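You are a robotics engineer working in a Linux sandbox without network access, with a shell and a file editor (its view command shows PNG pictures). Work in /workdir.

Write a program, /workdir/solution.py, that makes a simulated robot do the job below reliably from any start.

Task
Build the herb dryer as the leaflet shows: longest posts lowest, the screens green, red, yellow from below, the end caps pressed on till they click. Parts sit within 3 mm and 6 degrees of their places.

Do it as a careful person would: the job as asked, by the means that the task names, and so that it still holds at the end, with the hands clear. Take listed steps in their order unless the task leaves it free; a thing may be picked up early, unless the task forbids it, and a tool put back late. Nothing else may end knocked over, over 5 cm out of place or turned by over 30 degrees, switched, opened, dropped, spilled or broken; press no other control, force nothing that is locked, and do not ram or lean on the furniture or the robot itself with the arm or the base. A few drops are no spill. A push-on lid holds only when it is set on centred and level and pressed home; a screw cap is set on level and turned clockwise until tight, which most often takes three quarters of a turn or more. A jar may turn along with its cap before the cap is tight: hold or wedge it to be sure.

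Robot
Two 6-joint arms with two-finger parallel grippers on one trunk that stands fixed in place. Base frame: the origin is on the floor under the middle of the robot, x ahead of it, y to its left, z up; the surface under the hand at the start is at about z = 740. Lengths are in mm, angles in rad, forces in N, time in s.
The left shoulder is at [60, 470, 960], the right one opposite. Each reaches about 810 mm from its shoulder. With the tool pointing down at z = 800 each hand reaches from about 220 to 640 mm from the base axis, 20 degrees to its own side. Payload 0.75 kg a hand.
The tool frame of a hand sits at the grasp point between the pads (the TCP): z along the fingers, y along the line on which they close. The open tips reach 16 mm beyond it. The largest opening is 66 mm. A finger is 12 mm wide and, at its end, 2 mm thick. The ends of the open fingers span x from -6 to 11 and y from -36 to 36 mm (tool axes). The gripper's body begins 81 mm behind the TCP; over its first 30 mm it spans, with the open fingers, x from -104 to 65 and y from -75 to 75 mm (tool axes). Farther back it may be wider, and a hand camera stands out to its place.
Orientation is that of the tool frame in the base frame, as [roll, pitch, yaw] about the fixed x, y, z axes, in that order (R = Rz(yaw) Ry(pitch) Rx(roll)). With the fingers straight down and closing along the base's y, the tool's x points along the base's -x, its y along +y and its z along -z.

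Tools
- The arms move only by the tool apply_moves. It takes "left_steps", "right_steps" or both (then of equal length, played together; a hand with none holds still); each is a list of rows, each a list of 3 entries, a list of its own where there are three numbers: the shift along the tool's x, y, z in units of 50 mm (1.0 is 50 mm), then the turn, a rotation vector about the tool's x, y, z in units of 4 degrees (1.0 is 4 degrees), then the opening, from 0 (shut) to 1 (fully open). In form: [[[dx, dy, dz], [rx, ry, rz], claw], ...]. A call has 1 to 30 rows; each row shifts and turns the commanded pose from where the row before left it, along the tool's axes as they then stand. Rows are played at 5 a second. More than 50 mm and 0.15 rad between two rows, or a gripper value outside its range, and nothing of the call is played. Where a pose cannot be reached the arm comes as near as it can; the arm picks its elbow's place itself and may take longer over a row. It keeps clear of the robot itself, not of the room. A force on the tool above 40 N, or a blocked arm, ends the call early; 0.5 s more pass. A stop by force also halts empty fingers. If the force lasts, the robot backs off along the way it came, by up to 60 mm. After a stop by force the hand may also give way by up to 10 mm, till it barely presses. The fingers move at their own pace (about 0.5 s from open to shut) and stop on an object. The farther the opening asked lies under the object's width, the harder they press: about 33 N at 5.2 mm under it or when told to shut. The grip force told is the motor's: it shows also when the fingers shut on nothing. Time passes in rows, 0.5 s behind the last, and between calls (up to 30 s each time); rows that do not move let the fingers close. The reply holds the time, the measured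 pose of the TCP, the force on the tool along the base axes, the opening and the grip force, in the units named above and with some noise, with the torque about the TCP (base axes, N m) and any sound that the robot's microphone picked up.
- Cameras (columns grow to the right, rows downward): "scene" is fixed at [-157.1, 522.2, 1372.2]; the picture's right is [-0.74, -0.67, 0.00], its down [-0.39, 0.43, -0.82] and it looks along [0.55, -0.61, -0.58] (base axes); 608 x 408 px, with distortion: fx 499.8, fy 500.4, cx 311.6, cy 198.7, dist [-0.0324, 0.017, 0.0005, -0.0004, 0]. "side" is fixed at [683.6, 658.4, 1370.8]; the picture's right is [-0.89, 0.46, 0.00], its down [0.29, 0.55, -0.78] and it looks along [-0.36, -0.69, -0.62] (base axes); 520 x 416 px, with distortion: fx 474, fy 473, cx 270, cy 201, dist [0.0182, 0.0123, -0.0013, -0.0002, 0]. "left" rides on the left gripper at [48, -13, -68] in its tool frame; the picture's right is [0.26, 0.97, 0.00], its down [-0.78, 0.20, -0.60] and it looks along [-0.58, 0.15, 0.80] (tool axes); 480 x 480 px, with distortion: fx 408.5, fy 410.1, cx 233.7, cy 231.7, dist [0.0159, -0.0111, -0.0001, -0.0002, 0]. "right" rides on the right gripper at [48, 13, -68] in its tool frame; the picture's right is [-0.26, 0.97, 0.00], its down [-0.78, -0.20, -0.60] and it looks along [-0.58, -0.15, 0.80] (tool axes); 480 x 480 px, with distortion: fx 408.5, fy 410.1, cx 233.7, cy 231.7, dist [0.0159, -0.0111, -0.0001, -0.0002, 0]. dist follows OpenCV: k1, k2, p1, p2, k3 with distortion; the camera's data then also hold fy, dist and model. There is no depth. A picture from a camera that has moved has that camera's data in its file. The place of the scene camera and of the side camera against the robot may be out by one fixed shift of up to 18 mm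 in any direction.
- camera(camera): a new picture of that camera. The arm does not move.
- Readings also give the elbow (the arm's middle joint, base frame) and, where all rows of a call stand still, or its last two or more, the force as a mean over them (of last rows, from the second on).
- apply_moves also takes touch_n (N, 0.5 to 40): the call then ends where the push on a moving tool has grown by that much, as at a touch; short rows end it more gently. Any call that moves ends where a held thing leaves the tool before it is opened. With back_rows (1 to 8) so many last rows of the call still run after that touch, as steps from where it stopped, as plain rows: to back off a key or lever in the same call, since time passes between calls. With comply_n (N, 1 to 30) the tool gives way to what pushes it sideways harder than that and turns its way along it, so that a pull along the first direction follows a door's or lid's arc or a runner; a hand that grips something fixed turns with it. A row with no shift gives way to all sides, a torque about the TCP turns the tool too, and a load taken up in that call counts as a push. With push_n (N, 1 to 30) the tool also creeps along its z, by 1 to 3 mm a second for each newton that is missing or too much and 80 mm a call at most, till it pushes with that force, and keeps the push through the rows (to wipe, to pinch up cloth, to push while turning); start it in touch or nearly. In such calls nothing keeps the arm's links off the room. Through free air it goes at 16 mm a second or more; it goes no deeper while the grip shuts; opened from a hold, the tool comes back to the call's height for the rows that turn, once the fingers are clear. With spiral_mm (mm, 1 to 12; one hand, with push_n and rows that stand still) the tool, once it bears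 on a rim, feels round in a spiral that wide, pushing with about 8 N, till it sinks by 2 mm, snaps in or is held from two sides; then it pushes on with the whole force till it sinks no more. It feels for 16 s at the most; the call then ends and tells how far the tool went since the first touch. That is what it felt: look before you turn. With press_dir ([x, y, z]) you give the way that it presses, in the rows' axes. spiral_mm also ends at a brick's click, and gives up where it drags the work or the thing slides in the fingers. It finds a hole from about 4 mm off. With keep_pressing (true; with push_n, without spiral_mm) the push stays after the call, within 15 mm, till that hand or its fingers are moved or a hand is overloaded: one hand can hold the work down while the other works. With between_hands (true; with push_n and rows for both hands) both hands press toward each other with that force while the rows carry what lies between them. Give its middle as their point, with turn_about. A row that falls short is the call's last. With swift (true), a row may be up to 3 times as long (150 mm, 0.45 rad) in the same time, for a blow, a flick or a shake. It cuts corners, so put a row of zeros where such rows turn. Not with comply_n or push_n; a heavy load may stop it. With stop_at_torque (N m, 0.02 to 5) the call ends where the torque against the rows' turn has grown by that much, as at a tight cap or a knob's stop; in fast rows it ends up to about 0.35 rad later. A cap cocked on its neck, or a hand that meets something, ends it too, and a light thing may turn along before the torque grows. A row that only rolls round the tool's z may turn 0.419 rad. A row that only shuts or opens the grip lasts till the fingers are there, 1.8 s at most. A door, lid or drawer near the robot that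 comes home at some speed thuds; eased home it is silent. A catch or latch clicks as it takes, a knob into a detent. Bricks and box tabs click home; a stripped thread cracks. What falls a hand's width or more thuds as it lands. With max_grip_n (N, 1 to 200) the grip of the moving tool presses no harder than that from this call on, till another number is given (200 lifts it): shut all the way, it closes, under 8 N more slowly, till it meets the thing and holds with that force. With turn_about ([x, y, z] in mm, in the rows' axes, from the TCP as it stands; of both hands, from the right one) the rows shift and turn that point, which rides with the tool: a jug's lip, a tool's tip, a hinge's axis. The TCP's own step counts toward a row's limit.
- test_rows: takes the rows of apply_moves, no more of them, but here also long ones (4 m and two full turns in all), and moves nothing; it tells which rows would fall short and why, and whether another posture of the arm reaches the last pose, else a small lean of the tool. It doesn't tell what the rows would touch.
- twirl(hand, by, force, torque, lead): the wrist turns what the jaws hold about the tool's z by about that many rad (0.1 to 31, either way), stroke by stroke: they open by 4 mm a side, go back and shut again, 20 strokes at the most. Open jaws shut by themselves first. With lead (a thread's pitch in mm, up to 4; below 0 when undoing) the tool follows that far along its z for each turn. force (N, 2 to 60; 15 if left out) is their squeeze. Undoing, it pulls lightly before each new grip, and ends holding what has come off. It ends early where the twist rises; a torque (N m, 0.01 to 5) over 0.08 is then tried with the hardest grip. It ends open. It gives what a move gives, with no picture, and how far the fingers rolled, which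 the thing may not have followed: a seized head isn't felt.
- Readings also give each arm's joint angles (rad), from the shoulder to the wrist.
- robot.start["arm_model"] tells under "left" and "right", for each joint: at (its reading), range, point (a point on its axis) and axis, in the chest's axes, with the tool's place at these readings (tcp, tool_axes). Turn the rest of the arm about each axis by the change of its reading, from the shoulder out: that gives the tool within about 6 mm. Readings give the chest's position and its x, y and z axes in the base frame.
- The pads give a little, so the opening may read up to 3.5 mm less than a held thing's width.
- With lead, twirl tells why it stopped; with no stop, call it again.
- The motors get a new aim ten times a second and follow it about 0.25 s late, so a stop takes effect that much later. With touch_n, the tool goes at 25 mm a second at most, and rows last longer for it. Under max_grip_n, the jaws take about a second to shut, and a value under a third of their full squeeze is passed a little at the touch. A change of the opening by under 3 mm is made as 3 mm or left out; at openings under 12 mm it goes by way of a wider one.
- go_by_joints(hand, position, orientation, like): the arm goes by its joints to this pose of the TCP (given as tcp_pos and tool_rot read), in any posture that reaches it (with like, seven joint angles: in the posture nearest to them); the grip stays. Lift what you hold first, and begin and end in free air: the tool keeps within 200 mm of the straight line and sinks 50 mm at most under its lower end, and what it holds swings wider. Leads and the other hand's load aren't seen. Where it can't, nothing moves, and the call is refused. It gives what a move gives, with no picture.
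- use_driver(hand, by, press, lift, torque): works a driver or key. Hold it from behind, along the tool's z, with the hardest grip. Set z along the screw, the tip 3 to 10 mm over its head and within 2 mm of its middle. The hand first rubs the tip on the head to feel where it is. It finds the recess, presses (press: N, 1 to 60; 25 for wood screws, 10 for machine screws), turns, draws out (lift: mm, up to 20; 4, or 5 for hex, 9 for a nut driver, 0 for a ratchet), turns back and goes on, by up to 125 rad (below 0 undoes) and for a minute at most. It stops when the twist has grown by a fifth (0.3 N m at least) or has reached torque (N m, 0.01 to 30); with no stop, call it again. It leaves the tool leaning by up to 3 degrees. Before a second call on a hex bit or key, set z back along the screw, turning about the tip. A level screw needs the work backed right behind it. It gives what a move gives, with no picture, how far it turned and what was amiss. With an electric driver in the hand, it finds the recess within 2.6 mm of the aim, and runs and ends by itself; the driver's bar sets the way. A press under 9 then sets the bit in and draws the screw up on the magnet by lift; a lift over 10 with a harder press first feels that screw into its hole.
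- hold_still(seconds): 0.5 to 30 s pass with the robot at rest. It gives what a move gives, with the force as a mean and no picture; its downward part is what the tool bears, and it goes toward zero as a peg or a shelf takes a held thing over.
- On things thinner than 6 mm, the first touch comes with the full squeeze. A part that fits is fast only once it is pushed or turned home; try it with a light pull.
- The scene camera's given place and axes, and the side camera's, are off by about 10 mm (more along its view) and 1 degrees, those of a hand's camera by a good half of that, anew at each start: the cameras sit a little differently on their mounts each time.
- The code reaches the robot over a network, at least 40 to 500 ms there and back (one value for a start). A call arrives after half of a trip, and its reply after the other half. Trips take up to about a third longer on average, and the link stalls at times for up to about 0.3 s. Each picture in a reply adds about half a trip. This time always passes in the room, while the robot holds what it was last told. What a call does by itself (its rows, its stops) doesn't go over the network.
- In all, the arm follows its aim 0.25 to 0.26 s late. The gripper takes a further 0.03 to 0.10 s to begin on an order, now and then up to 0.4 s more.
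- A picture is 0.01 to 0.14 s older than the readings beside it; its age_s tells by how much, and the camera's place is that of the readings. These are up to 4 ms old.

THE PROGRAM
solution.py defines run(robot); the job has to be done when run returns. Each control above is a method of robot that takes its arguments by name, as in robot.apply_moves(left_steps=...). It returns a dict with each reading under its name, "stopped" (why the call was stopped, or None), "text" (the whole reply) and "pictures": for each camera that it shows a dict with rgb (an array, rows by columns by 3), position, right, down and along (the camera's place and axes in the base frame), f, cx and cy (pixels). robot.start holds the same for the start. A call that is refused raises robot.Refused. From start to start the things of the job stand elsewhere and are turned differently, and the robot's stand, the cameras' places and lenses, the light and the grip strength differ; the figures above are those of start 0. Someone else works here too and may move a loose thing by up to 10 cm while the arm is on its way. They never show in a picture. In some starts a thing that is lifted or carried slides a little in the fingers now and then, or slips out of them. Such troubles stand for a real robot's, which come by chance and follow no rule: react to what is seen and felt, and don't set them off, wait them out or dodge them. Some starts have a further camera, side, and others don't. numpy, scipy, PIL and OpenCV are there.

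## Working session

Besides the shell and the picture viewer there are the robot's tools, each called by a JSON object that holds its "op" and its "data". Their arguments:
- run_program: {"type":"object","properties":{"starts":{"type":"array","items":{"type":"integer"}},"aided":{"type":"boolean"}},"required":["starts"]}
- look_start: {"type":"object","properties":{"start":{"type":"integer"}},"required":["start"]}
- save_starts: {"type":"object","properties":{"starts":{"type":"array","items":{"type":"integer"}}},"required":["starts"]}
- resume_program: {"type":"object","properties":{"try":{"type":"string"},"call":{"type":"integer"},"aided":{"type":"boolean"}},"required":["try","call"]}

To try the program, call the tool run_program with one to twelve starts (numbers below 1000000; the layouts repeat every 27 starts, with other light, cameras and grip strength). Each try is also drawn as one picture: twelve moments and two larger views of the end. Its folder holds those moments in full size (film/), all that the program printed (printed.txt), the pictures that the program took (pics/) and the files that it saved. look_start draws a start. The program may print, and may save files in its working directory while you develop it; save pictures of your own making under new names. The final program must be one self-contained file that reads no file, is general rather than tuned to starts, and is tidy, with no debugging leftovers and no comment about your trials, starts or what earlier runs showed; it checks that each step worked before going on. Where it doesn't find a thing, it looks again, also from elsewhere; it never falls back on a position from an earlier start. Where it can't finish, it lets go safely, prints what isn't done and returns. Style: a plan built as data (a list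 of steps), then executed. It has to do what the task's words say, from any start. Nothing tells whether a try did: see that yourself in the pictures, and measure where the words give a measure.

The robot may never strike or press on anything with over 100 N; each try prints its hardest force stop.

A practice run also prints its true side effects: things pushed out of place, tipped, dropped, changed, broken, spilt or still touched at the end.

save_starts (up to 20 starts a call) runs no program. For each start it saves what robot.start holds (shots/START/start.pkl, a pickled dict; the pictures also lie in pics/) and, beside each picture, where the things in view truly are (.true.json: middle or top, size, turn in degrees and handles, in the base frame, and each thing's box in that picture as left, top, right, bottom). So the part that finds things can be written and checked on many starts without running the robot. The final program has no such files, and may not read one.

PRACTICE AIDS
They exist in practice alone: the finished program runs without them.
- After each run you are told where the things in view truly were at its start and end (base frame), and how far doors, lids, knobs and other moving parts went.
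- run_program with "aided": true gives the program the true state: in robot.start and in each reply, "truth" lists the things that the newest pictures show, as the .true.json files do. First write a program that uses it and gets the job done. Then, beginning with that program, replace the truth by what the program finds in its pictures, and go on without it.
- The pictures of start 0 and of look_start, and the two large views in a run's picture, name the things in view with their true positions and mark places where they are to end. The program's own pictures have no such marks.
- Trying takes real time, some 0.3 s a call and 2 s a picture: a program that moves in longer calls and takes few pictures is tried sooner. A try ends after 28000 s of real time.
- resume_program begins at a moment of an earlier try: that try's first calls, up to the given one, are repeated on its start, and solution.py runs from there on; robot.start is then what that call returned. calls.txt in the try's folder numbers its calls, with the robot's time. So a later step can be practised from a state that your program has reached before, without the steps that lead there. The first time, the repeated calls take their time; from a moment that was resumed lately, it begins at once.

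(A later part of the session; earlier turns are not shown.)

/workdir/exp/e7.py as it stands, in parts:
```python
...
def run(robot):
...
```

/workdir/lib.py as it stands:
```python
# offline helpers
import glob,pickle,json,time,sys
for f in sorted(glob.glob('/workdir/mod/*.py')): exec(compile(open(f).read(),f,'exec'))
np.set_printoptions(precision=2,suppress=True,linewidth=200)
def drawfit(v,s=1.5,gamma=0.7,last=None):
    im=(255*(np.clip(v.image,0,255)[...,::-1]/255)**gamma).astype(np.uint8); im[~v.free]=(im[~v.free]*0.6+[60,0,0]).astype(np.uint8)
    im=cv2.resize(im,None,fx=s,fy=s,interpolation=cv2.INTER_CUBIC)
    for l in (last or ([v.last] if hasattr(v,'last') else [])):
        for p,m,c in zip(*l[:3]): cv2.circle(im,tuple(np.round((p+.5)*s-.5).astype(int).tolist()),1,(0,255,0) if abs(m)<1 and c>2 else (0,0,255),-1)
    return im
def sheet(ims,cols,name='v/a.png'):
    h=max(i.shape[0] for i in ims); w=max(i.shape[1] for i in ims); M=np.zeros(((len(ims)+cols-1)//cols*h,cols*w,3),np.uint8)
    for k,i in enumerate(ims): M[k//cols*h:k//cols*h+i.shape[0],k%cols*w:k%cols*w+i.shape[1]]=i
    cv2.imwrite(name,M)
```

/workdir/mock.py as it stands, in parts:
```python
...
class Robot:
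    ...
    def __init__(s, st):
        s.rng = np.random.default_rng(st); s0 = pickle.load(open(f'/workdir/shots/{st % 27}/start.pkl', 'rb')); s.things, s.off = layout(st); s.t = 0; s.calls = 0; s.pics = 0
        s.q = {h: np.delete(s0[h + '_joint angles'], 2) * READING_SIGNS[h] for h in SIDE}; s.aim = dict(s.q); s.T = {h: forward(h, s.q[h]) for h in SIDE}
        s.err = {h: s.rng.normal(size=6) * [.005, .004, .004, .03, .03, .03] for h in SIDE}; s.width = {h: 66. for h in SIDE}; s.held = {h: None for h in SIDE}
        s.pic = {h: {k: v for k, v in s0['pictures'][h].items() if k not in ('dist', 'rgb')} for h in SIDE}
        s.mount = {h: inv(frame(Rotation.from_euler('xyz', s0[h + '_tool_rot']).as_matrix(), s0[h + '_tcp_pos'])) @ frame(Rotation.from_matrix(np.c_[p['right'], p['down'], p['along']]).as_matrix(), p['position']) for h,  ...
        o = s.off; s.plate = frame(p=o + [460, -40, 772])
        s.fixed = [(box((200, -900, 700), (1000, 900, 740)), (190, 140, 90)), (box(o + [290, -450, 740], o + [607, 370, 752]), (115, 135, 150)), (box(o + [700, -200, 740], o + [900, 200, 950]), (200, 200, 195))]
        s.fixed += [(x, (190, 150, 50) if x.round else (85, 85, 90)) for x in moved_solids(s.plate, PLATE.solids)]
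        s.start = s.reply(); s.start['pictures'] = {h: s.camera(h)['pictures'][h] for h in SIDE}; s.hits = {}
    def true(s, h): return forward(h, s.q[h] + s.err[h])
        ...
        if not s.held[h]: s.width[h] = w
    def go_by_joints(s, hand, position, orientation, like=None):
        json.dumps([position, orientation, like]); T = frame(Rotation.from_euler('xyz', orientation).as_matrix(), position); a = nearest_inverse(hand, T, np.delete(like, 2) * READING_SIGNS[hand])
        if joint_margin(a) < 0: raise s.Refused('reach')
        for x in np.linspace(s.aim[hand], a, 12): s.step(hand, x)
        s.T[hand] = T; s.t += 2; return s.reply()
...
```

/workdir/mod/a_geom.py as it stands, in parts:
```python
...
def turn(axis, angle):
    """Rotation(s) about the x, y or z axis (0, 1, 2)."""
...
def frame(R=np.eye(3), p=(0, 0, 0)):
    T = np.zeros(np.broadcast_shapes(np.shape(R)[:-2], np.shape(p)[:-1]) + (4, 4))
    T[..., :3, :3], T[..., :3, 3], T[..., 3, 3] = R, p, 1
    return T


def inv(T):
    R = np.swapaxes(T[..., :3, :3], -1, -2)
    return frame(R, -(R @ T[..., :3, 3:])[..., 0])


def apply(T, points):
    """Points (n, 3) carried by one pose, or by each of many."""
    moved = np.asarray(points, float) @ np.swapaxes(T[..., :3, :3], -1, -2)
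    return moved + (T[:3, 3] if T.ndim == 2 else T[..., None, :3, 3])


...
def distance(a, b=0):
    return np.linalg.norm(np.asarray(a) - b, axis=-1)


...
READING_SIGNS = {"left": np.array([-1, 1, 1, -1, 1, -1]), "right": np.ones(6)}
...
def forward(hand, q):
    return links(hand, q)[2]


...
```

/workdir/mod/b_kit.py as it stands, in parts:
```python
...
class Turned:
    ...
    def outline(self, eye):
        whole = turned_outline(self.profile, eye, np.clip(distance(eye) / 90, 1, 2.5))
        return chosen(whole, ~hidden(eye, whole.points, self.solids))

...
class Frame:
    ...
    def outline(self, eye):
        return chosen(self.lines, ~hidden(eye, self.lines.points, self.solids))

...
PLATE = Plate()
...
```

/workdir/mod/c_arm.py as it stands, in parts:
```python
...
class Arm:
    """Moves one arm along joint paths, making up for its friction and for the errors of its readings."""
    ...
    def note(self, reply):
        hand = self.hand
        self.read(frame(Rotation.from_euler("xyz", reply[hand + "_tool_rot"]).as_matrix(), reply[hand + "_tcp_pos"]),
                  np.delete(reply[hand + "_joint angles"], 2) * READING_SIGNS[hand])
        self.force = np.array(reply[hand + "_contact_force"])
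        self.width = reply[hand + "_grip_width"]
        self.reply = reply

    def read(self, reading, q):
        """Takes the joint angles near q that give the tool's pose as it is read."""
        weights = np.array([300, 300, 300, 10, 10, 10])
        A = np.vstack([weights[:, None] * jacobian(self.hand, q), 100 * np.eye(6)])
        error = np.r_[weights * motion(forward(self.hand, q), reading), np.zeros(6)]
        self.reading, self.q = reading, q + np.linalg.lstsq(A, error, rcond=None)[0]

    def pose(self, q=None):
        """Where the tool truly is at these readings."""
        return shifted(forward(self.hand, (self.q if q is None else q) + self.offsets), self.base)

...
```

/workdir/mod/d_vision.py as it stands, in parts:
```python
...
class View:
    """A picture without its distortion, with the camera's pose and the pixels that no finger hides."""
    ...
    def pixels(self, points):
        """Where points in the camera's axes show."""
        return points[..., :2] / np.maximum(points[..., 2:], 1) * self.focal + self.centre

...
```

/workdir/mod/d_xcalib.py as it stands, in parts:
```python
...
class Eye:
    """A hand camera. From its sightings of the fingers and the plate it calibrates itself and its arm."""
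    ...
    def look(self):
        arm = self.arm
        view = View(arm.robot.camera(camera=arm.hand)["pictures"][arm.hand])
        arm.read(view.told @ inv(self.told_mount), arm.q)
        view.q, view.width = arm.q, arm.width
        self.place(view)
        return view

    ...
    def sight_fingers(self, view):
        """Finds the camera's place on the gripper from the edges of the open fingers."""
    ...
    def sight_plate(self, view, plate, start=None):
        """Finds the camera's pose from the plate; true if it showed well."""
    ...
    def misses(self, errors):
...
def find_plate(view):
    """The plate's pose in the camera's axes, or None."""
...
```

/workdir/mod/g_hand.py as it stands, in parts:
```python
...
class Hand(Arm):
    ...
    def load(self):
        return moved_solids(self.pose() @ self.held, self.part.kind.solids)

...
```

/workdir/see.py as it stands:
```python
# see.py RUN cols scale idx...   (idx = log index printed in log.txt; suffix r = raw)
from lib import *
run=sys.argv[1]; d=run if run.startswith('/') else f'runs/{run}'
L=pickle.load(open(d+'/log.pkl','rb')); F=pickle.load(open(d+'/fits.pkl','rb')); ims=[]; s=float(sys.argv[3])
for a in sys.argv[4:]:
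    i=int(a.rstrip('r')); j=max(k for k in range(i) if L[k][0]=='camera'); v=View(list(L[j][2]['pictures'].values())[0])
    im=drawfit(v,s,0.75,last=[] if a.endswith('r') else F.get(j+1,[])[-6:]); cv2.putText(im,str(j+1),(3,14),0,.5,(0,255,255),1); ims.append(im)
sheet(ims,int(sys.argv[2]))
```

```bash
cd /workdir; cut -c1-200 runs/011_start4/log.txt | sed 's/  */ /g' | head -40; for s in 0 7 8; do grep -E " cal " runs/011_start$s/log.txt | sed 's/  */ /g'; tail -32 runs/011_start$s/log.txt | grep -E "==|solution.py.*in (seat|pick|watch|travel|run)|width" | sed 's/  */ /g' | tail -6; tail -2 runs/011_start$s/calls.txt | cut -c1-400; done; python see.py 011_start4 3 1.1 43 50 53 59 66 74
```

```text
 18 0.0 cal left 7 3 [ 1. 0.2 -0.4 -0.5 -2.9 0.9] [-17.1 -2.7 -0.3] [ 41.6 -16.1 -67. ] 11.50
 35 0.0 cal right 8 3 [-0.1 0.3 -0.8 0.5 -0.5 -3.5] [-5.6 -2. -0.8] [ 51.6 10.5 -77.1] 1.63
 36 70.8 == 0 long post left cost 5.68 [590. 88. 752.] tilt 40 flip 1.00 [-1.2 0. 51.8] 38.00 F 14 [-0.6 0.9 1.2 -0.2 0.4 0.3] [-0.7 0.9 1.1 0. 0.5 -0. ]
 39 0.0 pick 0.87 [-0.8 3.2 -0.2]
 41 81.2 at [ 1.1 -0.1 -0.9]
 44 86.4 width 18.80
 45 0.0 load 0.97 124.32 [-0.1 0.2 0. ] [-0.6 -0.1 1. ]
 48 0.0 load 0.98 124.65 [ 0. 0.1 -0. ] [-0. 0. 0.1]
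 48 0.0 goal 0.98 31.82 [-0.3 0. -0.1] [ 0. 0. -0.2]
 49 92.3 hover [-0. 0. 0.1 0.3 -0.3 15.1]
 50 93.5 down [-0. -0.2 -0. 1. -0.2 9.7] [-1.5 0.5 5.7]
 51 94.7 down [-0.1 -0.2 -0. 1.1 -0.3 9.7] [-5.2 3.5 6.2]
 53 0.0 load 0.97 125.07 [ 0.1 0.9 -0.1] [-0.1 0. -0. ]
 53 0.0 goal 1.00 31.94 [-0.3 -0. -0.1] [ 0. 0. -0.1]
 56 100.7 hover [-0.1 -0.5 0.2 0.7 0. 11.3]
 57 101.8 down [-0.4 -0.3 0.6 0.9 -0.6 10. ] [0.8 0.5 2.6]
 58 103.0 down [-0.8 -0.7 0.6 2. -1.8 9.6] [-2.3 2.9 5.9]
 60 0.0 load 0.97 124.63 [ 0. 1.3 -0. ] [-0.1 0. 0. ]
 60 0.0 goal 1.00 31.85 [-0.4 -0. -0.2] [ 0. 0. -0.1]
 65 111.0 hover [ 0.4 -0.3 -0.6 -0.1 0.5 10.2]
 66 112.4 down [ 0.1 -0.1 -0.1 0.7 0.8 9.1] [-2.6 2.4 3.3]
 67 113.7 down [-0.2 -0.7 -0.4 2.6 -0.5 8.1] [-1.6 3.5 6.2]
 69 0.0 load 0.99 125.27 [-0.2 2.9 0.2] [-0.3 -0. -0. ]
 69 0.0 goal 1.00 42.05 [ 1.6 1.4 -2. ] [0.2 0.1 0.1]
 72 119.8 hover [ 0.4 0.3 0.3 0. 0.7 12.4]
 73 120.9 down [-0.1 0.3 0.6 0.3 0.2 10. ] [ 0.5 -0.3 5.2]
 74 122.0 down [-0.4 -0.4 0.1 2.1 -0.9 9.3] [-0.9 1. 5.5]
 76 0.0 load 0.98 129.94 [ 0.3 3.9 -0.3] [-0.3 0.1 0. ]
 76 0.0 goal 1.00 30.42 [-0.3 0. -0.2] [ 0. 0. -0.2]
 77 126.0 hover [ 0.1 0.3 0.2 -0.4 1.1 13.6]
 78 127.1 down [-1.8 -1.3 0.3 -1.5 -0.7 9.4] [ 6.8 -6.2 -3.3]
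 79 128.2 down [-2. -2.5 -0.3 0.5 -1.7 9.8] [1.3 0.4 6.3]
 81 0.0 load 0.94 130.48 [ 0.1 1.6 -0.1] [-0.2 0. 0. ]
 81 0.0 goal 0.96 29.29 [-0.4 -0. -0.3] [ 0. 0. -0.2]
 83 133.0 hover [-0.5 0.1 0.3 -0.6 0.7 13.2]
 84 134.2 down [-0.8 -0.6 0.1 0.9 -0.8 9.9] [-1.6 1.1 3.4]
 85 135.4 down [-0.9 -0.9 0. 2. -1.1 9.7] [-6.2 4.7 6.7]
 86 136.9 Traceback (most recent call last):
 File "solution.py", line 1270, in run
 h.pick(part, G, g, q1); tries = h.seat(goal, pin, q2)
 18 0.0 cal left 8 3 [ 0.8 -0.5 0.2 -3.2 1.5 -2.1] [ 7.7 3.4 -1.5] [ 52.9 -18.3 -74.8] 1.79
 35 0.0 cal right 8 3 [-0.1 0.1 -0.3 -0.1 -2. -1.8] [-8.7 -0.7 0.1] [ 51.6 15.5 -61.5] 3.66
 454 0.0 == 15 muslin cover right cost 6.09 [ 360. -345. 760.] tilt 45 flip 1.00 [-3.2 0. 30.2] 30 F 200 [ 0.7 0.3 2.6 0.8 -0.6 -0.2] [ 1. 0.6 1.2 -0.8 1.1 1.3]
 465 586.7 width 10.80
 File "solution.py", line 1270, in run
 File "solution.py", line 1149, in seat
 File "solution.py", line 1035, in travel
465 586.7 s apply_moves
466 589.1 s apply_moves
 18 0.0 cal left 8 3 [-0.1 0.3 0.2 1.9 -0.5 1.4] [-4.6 -4.1 2.2] [ 46.5 -9.7 -59.5] 1.71
 35 0.0 cal right 8 3 [-0.2 -0. 0.3 1.5 1.6 -4.1] [ 8.7 -3.1 1.2] [ 49.5 12.4 -72.3] 1.28
 136 0.0 == 4 green screen left cost 9.07 [360. 215. 760.] tilt 45 flip -0.00 [-51. 3.2 22.2] 30 F 200 [-0.4 0.4 2.4 1.5 -0.7 -0.5] [-0.9 0.9 1.1 -0.8 0.7 1.2]
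 149 266.1 width 11.20
 File "solution.py", line 1270, in run
 File "solution.py", line 1149, in seat
 File "solution.py", line 1035, in travel
148 264.0 s apply_moves
149 266.1 s apply_moves
 18 0.0 cal left 8 3 [ 0.9 -0.3 0.3 -3.5 -0.1 -0.2] [ 3.8 2.9 -0. ] [ 53.3 -15.7 -66.7] 1.86
 35 0.0 cal right 8 3 [ 0.8 0.2 -0. -3.9 -3. -0.7] [-11.1 3.8 -0.6] [ 57.9 15.8 -71.8] 1.82
 151 0.0 == 4 green screen left cost 9.05 [360. 215. 760.] tilt 45 flip -0.00 [-51. 3.2 22.2] 30 F 200 [-0.4 0.4 2.4 1.5 -0.7 -0.4] [-0.9 0.9 1.1 -0.7 0.7 1.2]
 161 205.7 width 11.20
 File "solution.py", line 1270, in run
 File "solution.py", line 1149, in seat
 File "solution.py", line 1035, in travel
160 204.1 s apply_moves
161 205.7 s apply_moves
```

View /workdir/v/a.png

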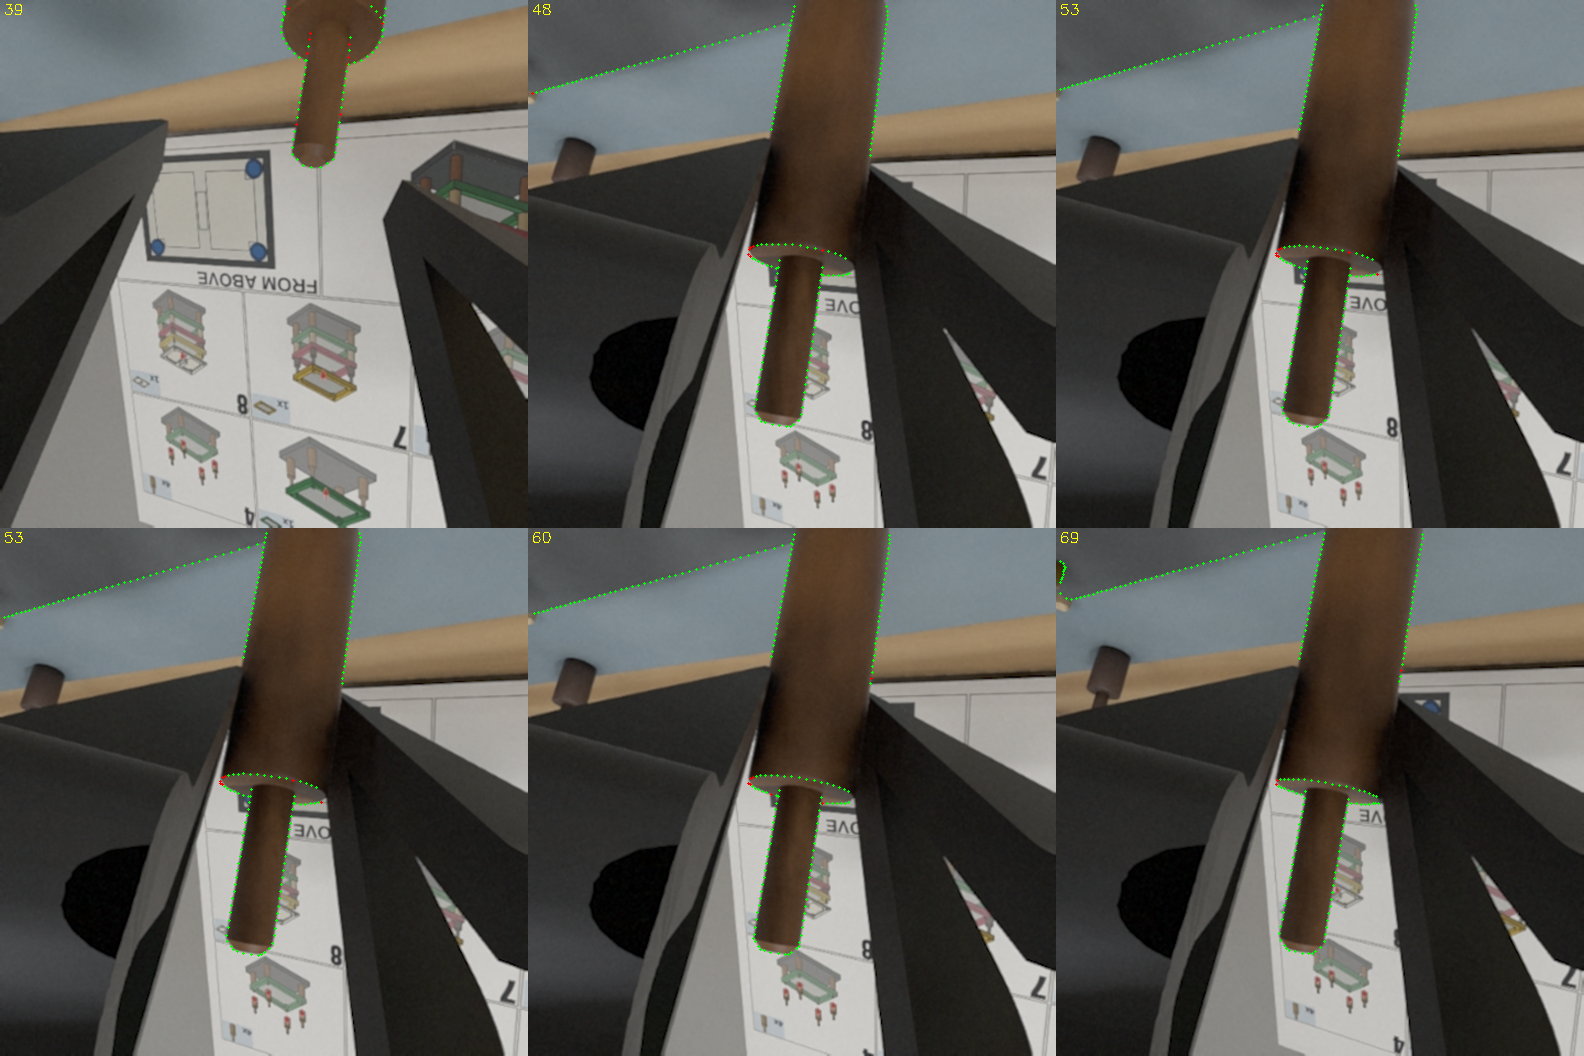

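```bash
cd /workdir; cat > t9.py <<'E'
from lib import *
for h,a,b in (('left',(-0.4,0.3,2.4,1.5,-0.7,-0.5),(-0.9,0.8,1.05,-0.8,0.8,1.2)),('right',(0.7,-0.05,2.4,0.9,-0.4,-0.3),(1,0.5,1.1,-0.8,1.2,1.3))):
    P=forward(h,np.linspace(a,b,9))[:,:3,3]; print(P.round().tolist())
class R: pass
def recal(run,h,show=True):
    L=pickle.load(open(f'runs/{run}/log.pkl','rb')); st=int(run.split('start')[1]); r=R(); r.start=pickle.load(open(f'shots/{st}/start.pkl','rb'))
    g=[t for t in json.load(open(f'shots/{st}/pics/000_scene.true.json'))['things'] if 'green' in t['name']][0]['centre']; plate=frame(p=[g[0]+100,g[1]-305,772])
    a=Arm(r,h); e=Eye(a); n=0; V=[]
    for name,k,rep in L:
        if name!='camera': a.note(rep); continue
        if k['camera']!=h: continue
        r.camera=lambda camera:rep; v=e.look(); V.append(v)
        if n<3: e.sight_fingers(v)
        if not e.of_plate:
            T=find_plate(v)
            if T is not None and (v.pose@T)[0,0]<0: T=T@frame(turn(2,np.pi))
            ok=T is not None and e.sight_plate(v,plate,T@inv(plate)@v.pose)
        else: ok=e.sight_plate(v,plate)
        n+=1
        if n==8: break
    m=e.misses(e.errors)[15:].reshape(-1,6); print(run,h,len(e.of_plate),distance(m))
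    return V
if __name__=='__main__':
    V=recal('011_start4','left'); V2=recal('011_start0','right'); sheet([drawfit(v,.8) for v in V+V2],4)
E
python t9.py
```

```text
[[330.0, 217.0, 824.0], [411.0, 192.0, 833.0], [472.0, 172.0, 844.0], [511.0, 150.0, 852.0], [526.0, 120.0, 854.0], [518.0, 78.0, 854.0], [491.0, 22.0, 859.0], [445.0, -41.0, 875.0], [384.0, -104.0, 909.0]]
[[423.0, -244.0, 957.0], [424.0, -174.0, 969.0], [417.0, -120.0, 975.0], [412.0, -83.0, 977.0], [413.0, -62.0, 977.0], [423.0, -53.0, 982.0], [440.0, -53.0, 995.0], [461.0, -58.0, 1019.0], [477.0, -67.0, 1054.0]]
011_start4 left 7 [ 1.51  1.31  1.48 86.92 42.2   6.67 12.64 21.5   3.44  2.67]
011_start0 right 8 [ 3.69  7.72  3.66  4.63  2.    9.45  1.61  4.24  2.99 28.94  3.11]
```

View /workdir/v/a.png

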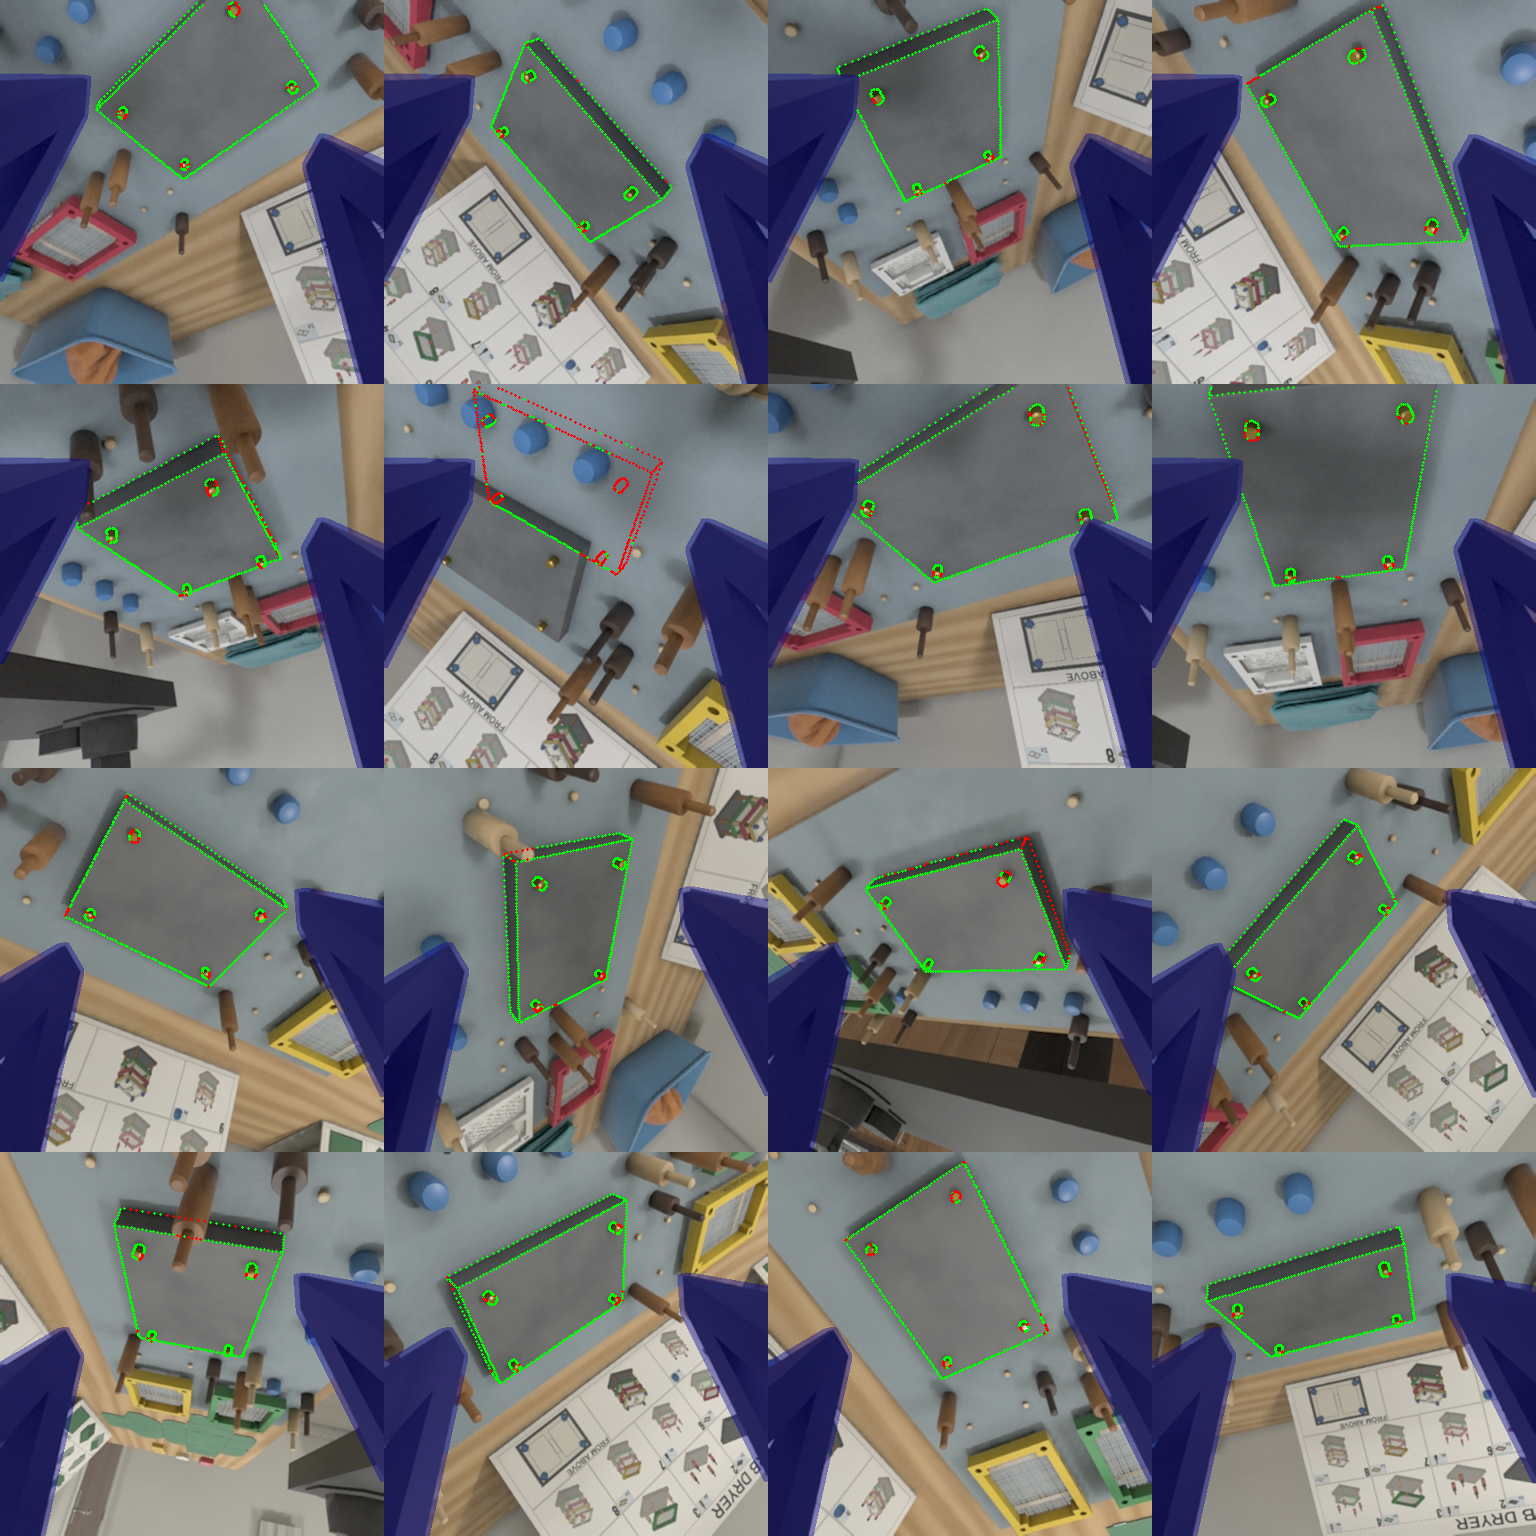

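```bash
cd /workdir; cat > t10.py <<'E'
exec(open('t9.py').read().split("if __name__")[0].split("class R")[0].split("for h,a,b")[0]); 
class R: pass
for run,h in (('011_start4','left'),('011_start0','right')):
    L=pickle.load(open(f'runs/{run}/log.pkl','rb')); st=int(run.split('start')[1]); r=R(); r.start=pickle.load(open(f'shots/{st}/start.pkl','rb')); a=Arm(r,h); e=Eye(a); n=0
    for name,k,rep in L:
        if name!='camera':
            a.note(rep); last=name,k,rep; continue
        if k['camera']!=h: continue
        q=a.q; r.camera=lambda camera:rep; v=e.look(); n+=1
        aim=np.delete(last[1]['like'],2)*READING_SIGNS[h] if last[0]=='go_by_joints' else q
        print(last[0],'t %.1f'%last[2]['time'],'q',q,'q-aim',((q-aim)*1e3).round(),'dq',((v.q-q)*1e3).round(1),rep['pictures'][h].get('age_s'),last[2]['text'][:last[2]['text'].find('time')][:80].strip())
        if n==8: break
E
python t10.py
```

```text
go_by_joints t 6.8 q [-0.88  0.94  0.3   0.01  1.89  0.13] q-aim [ 1. 26. -9.  0. 18.  0.] dq [ -1.3  -0.3 -12.9  -0.2 -11.8  -0.8] 0.026 
go_by_joints t 10.5 q [-1.12  0.33  1.72  0.37  0.48 -1.74] q-aim [  4.  43.   6. -16.  10.  19.] dq [-1.6 -3.9 17.3  2.3 -1.6 -6.4] 0.022 
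go_by_joints t 14.9 q [-0.64  0.36  1.56 -0.13  0.77  1.48] q-aim [-2.  4. 14.  4. -6. -2.] dq [-5.5 -0.9 -0.6  4.   0.9 -5.3] 0.047 
go_by_joints t 19.6 q [-1.1   0.97  0.56  0.31  1.26 -1.94] q-aim [ 0. 10.  6. -2.  3.  2.] dq [-2.2 -5.   9.   0.9  0.3 -2.8] 0.03 
go_by_joints t 24.4 q [-0.42  1.13  0.29 -0.44  1.63  1.88] q-aim [-2. 52. -7.  7.  4. -0.] dq [-4.1  0.1  4.2  2.3  4.4 -4.1] 0.046 
go_by_joints t 28.2 q [-0.8   0.22  1.89 -0.65  0.52 -0.21] q-aim [ 4. 36. 14. -8.  5. 14.] dq [-1.7 -0.9  9.5  2.4 -1.2 -4.2] 0.052 
go_by_joints t 31.1 q [-0.89  0.64  1.14  0.01  1.12 -0.05] q-aim [ 3.  3. 18. -5. -6. -7.] dq [-1.8  3.6 -7.8  2.5  3.5  1.7] 0.038 
go_by_joints t 34.0 q [-0.68  0.81  0.82 -0.14  1.31  1.24] q-aim [-2. 10.  5.  3.  4. -6.] dq [-4.5  2.9 -7.2  1.8  2.8 -2.9] 0.041 
go_by_joints t 29.5 q [0.88 0.39 1.27 0.   1.46 0.06] q-aim [-5. -0. 23.  2. -3. -8.] dq [-0.1  4.5 -5.8  0.1 -0.5  0.1] 0.086 
go_by_joints t 32.9 q [ 1.33  0.96  0.59 -0.66  1.49  2.63] q-aim [-5.  5. 19. 12. -4. -7.] dq [ 1.9 -0.3  2.3  0.1  0.9  2.9] 0.106 
go_by_joints t 38.0 q [ 0.37  0.84  0.7   0.44  1.49 -2.57] q-aim [ 4. 49. -0. -9. -1.  6.] dq [ 3.1 -1.3 -0.2 -0.   3.   3.2] 0.09 
go_by_joints t 42.7 q [ 1.17  0.07  2.07 -0.58  0.4   2.01] q-aim [ -4.  33.  -4.   8.   5. -10.] dq [ 0.4 -0.6  1.4 -0.5 -0.3  1.1] 0.111 
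go_by_joints t 46.8 q [ 0.4   0.21  1.86  0.47  0.83 -1.75] q-aim [ 4.  5. 12. -8. -0.  7.] dq [ 2.2  1.2 -3.3  0.3  2.5  2.3] 0.083 
go_by_joints t 49.4 q [ 0.76 -0.04  2.23  0.78  0.46  0.06] q-aim [ -5.  31.  -2.   5.   5. -16.] dq [ 1.  -0.6  1.1  1.5 -1.6  4.9] 0.11 
go_by_joints t 52.8 q [ 0.85  0.87  0.36 -0.09  2.07 -0.46] q-aim [ -3. -10.  35.   5. -26.   7.] dq [ 0.  10.3 -2.8 -1.3  6.9 -3. ] 0.09 
go_by_joints t 55.5 q [ 1.33  0.54  1.32 -0.48  1.24  1.55] q-aim [-4. 45.  2.  5.  3. -7.] dq [ 0.2 -1.4  1.4  0.2 -1.   0. ] 0.093 
```

```bash
cd /workdir; cat > t10.py <<'E'
from lib import *
L=pickle.load(open('runs/011_start4/log.pkl','rb')); ims=[]
for name,k,rep in L[:19]:
    if name=='camera':
        v=View(rep['pictures']['left']); P=v.pixels(apply(inv(v.told),PLATE.outline(v.told[:3,3]-[510,-40,772]).points+[510,-40,772])); ims.append(drawfit(v,.6,last=[(P,0*P[:,0],P[:,0]*0+9)]))
        print([(t['name'],t['centre']) for t in rep['truth'] if 'long' in t['name']][:2])
sheet(ims,4)
E
python t10.py
```

```text
[('long post', [590.0, 88.0, 794.0]), ('long post', [510.0, -220.0, 794.0])]
[('long post', [590.0, 88.0, 794.0]), ('long post', [510.0, -220.0, 794.0])]
[('long post', [590.0, 88.0, 794.0]), ('long post', [510.0, -220.0, 794.0])]
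[('long post', [590.0, 88.0, 794.0]), ('long post', [510.0, -220.0, 794.0])]
[('long post', [590.0, 88.0, 794.0]), ('long post', [510.0, -220.0, 794.0])]
[('long post', [590.0, 88.0, 794.0]), ('long post', [510.0, -220.0, 794.0])]
[('long post', [590.0, 88.0, 794.0]), ('long post', [510.0, -220.0, 794.0])]
[('long post', [590.0, 88.0, 794.0]), ('long post', [510.0, -220.0, 794.0])]
```

View /workdir/v/a.png

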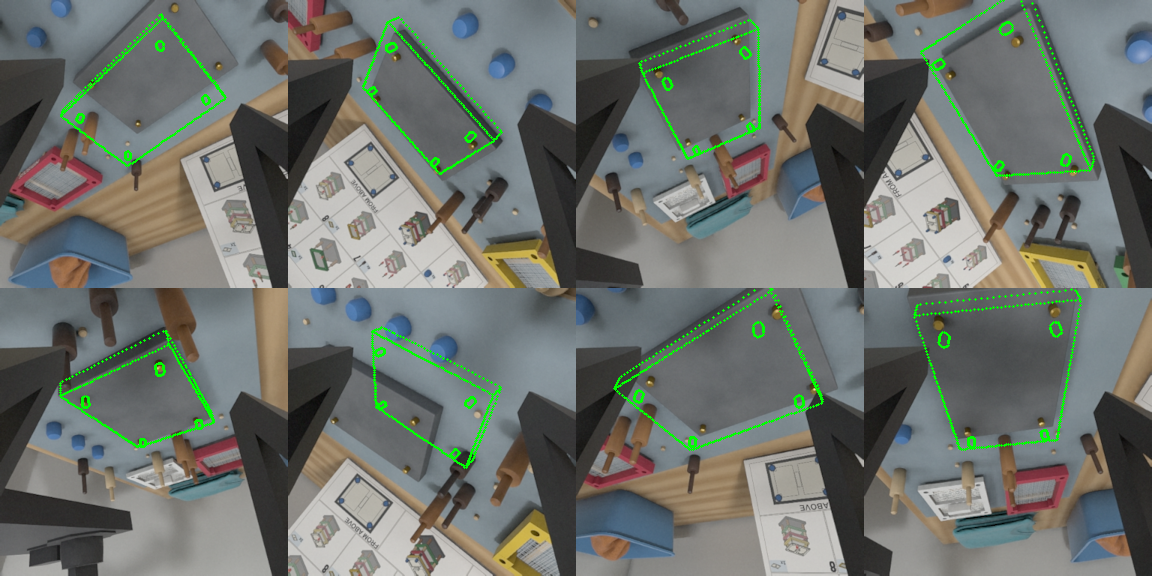

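```bash
cd /workdir; grep -A22 -E "== (4|14) " runs/011_start0/log.txt | cut -c1-200 | sed 's/  */ /g' | grep -v -E "^--" | head -34;  grep -A26 -E "== (0) " runs/011_start0/log.txt | cut -c1-200 | sed 's/  */ /g' | tail -22; python see.py 011_start0 3 1.1 $(grep -A22 -E "== (4|9|14) " runs/011_start0/log.txt | grep goal | awk '{print $1}' | sed -n '2p;3p;6p;7p;9p;10p')
```

```text
 158 0.0 == 4 green screen left cost 8.86 [360. 265. 760.] tilt 25 flip -0.00 [-51. 0.2 22.8] 30 F 200 [-0.5 0.3 2.4 -1. 0.4 2.1] [-0.9 0.8 1. -0.3 0.9 0.9]
 163 0.0 pick 0.92 [-0.2 -0.2 0. ]
 166 210.5 at [-0. 0.7 0.1]
 169 214.5 width 11.00
 175 0.0 load 0.98 282.83 [-0.2 0.1 -0.3] [ 1.8 -1.9 2.4]
 175 0.0 goal 0.78 381.89 [ 0.3 -0.2 1. ] [ 0.1 -0.2 -0.1]
 177 0.0 load 0.98 290.76 [-0.2 -0.1 0.2] [-1.7 0.6 -3.1]
 177 0.0 goal 0.78 347.63 [-0.1 -0.4 1. ] [-0.1 -0.3 0. ]
 178 225.8 hover [ 0.1 0.1 -0.1 -0.1 1.1 31. ]
 179 226.7 down [ 0.3 0.3 0. 0.6 0.9 23.5] [-0.9 1.5 0.8]
 180 227.5 down [ 0. 0.5 -0.1 -0. -0.3 19.3] [-1.5 0.9 1.8]
 181 229.3 seat [-0.5 0.1 0. 1. -1.7 -0. ] [ 2.7 -0.6 6.6]
 182 0.0 load 0.90 300.25 [-0.3 0.4 -0. ] [-0.2 -0.6 -0.8]
 182 0.0 goal 0.64 256.89 [0.2 0.6 0.5] [-0.1 -0.1 -0. ]
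 182 0.0 seen [ 0.1 -0. 0.2 0.3 -1.8 0.5]
 185 0.0 end (array([1., 0., 0.]), 0, [828.0, 846.0])
 185 0.0 == 5 medium post left cost 5.40 [375. 75. 752.] tilt 20 flip 1.00 [ 1.2 0. 37.8] 38.00 F 14 [-0.9 0.6 1.7 0.1 0.5 -0. ] [-0.8 0.8 0.9 0. 1. 0.1]
 190 0.0 pick 0.97 [-0.1 -0.8 0.1]
 194 248.4 at [-0.4 0.3 1.2]
 197 253.4 width 18.90
 198 0.0 load 0.94 112.49 [ 0.3 1.3 -0.1] [-1. 0.4 0.6]
 202 0.0 load 0.90 112.47 [ 0.1 -0.1 -0. ] [ 0.1 -0. -0.1]
 202 0.0 goal 0.91 92.36 [-0.1 -0.7 1.6] [ 0.2 -0.1 -0. ]
 425 0.0 == 14 yellow screen left cost 8.53 [510. 265. 760.] tilt 30 flip -0.00 [-51. 1. 22.9] 30 F 200 [-0.3 0.6 1.9 -0.7 0.7 2. ] [-0.9 0.7 1. -0.3 1.1 0.8]
 430 0.0 pick 0.97 [-0. 0.1 0.7]
 432 542.8 at [-1.3 0.3 -1.3]
 435 546.8 width 11.00
 441 0.0 load 0.98 229.89 [-0.1 0.1 -0.2] [-1. 0.1 0.1]
 441 0.0 goal 0.82 321.40 [0.7 1.5 0.4] [-0. 0. 0.4]
 443 0.0 load 0.98 241.43 [-0. 0. -0.3] [ 1.3 0.3 -0.9]
 443 0.0 goal 0.86 285.46 [ 0.5 1.1 -0.1] [-0.2 0. 0.3]
 447 561.1 hover [ 0.3 0.3 -0.2 0.8 -0.6 39.2]
 448 562.0 down [ 1.1 1.1 -0.3 0.2 -0.8 28.6] [-6.9 9.6 -2.7]
 449 562.9 down [ 1.3 1.1 -0.1 0.8 0.2 29.9] [-4.6 5.2 -2. ]
 51 0.0 load 0.96 112.91 [ 0.1 -0.1 -0. ] [ 0. -0. -0.]
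 51 0.0 goal 0.89 42.35 [-0.4 -0.7 -0.5] [0. 0.1 0. ]
 52 80.5 hover [ 0.2 0.1 -0.2 -0.8 0.7 14.1]
 53 81.3 down [-0. -0.1 -0.1 1.6 0. 9. ] [-7.1 8. 2.9]
 54 82.2 down [-0.2 -0.5 -1. 2.7 -1.1 8.7] [-3.4 3.5 4.8]
 56 0.0 load 0.94 114.53 [-0.1 2.4 0. ] [-0.1 -0. -0.2]
 56 0.0 goal 0.88 81.14 [ 0.1 -0.6 0.8] [ 0. 0.1 -0. ]
 58 85.5 hover [-0.4 -0.1 -0.4 0.4 -0.2 15. ]
 59 86.4 down [-1.1 -0.7 -0.8 0.1 -0.8 8.9] [ 8.6 -9.5 -1.9]
 60 87.2 down [-1.4 -1.6 -1.1 1.6 -0.1 7.2] [ 7. -7.8 -1.9]
 62 0.0 load 0.95 113.91 [-0.1 -0.4 0. ] [ 0. 0. -0.]
 62 0.0 goal 0.90 59.84 [-0.2 -1. 0.7] [-0. 0.1 0. ]
 67 93.3 hover [ 0.4 0.1 -1.5 0.7 0.3 12.2]
 68 94.2 down [ 0.2 0.5 -0.1 1.3 0.2 7.7] [-6.9 8.4 4.2]
 69 95.1 down [ 0.9 0.4 -1.4 1. 1.6 1.7] [-5.3 6.1 1.6]
 70 95.9 seat [-0. -0.6 -0.2 3. 0.3 0.1] [ 8.1 -8.6 -1.8]
 71 0.0 load 0.93 114.71 [ 0.1 0.7 -0. ] [ 0.1 -0. -0.2]
 71 0.0 goal 0.86 37.80 [-0. -1.1 0.5] [-0.1 -0. 0. ]
 71 0.0 seen [ 0.4 0.1 -0.1 0.6 -0.3 0.6]
 74 0.0 end (array([0., 0., 0.]), 0, [772.0, 856.0])
 74 0.0 == 1 long post right cost 5.24 [ 460. -220. 752.] tilt 20 flip 1.00 [ 1.2 0. 51.8] 38.00 F 14 [ 0.6 0.5 1.8 -0. 0.5 0.1] [ 1. 0.9 1. -0. 0.9 0.1]
 80 0.0 pick 0.94 [-0.1 -1.1 0.7]
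```

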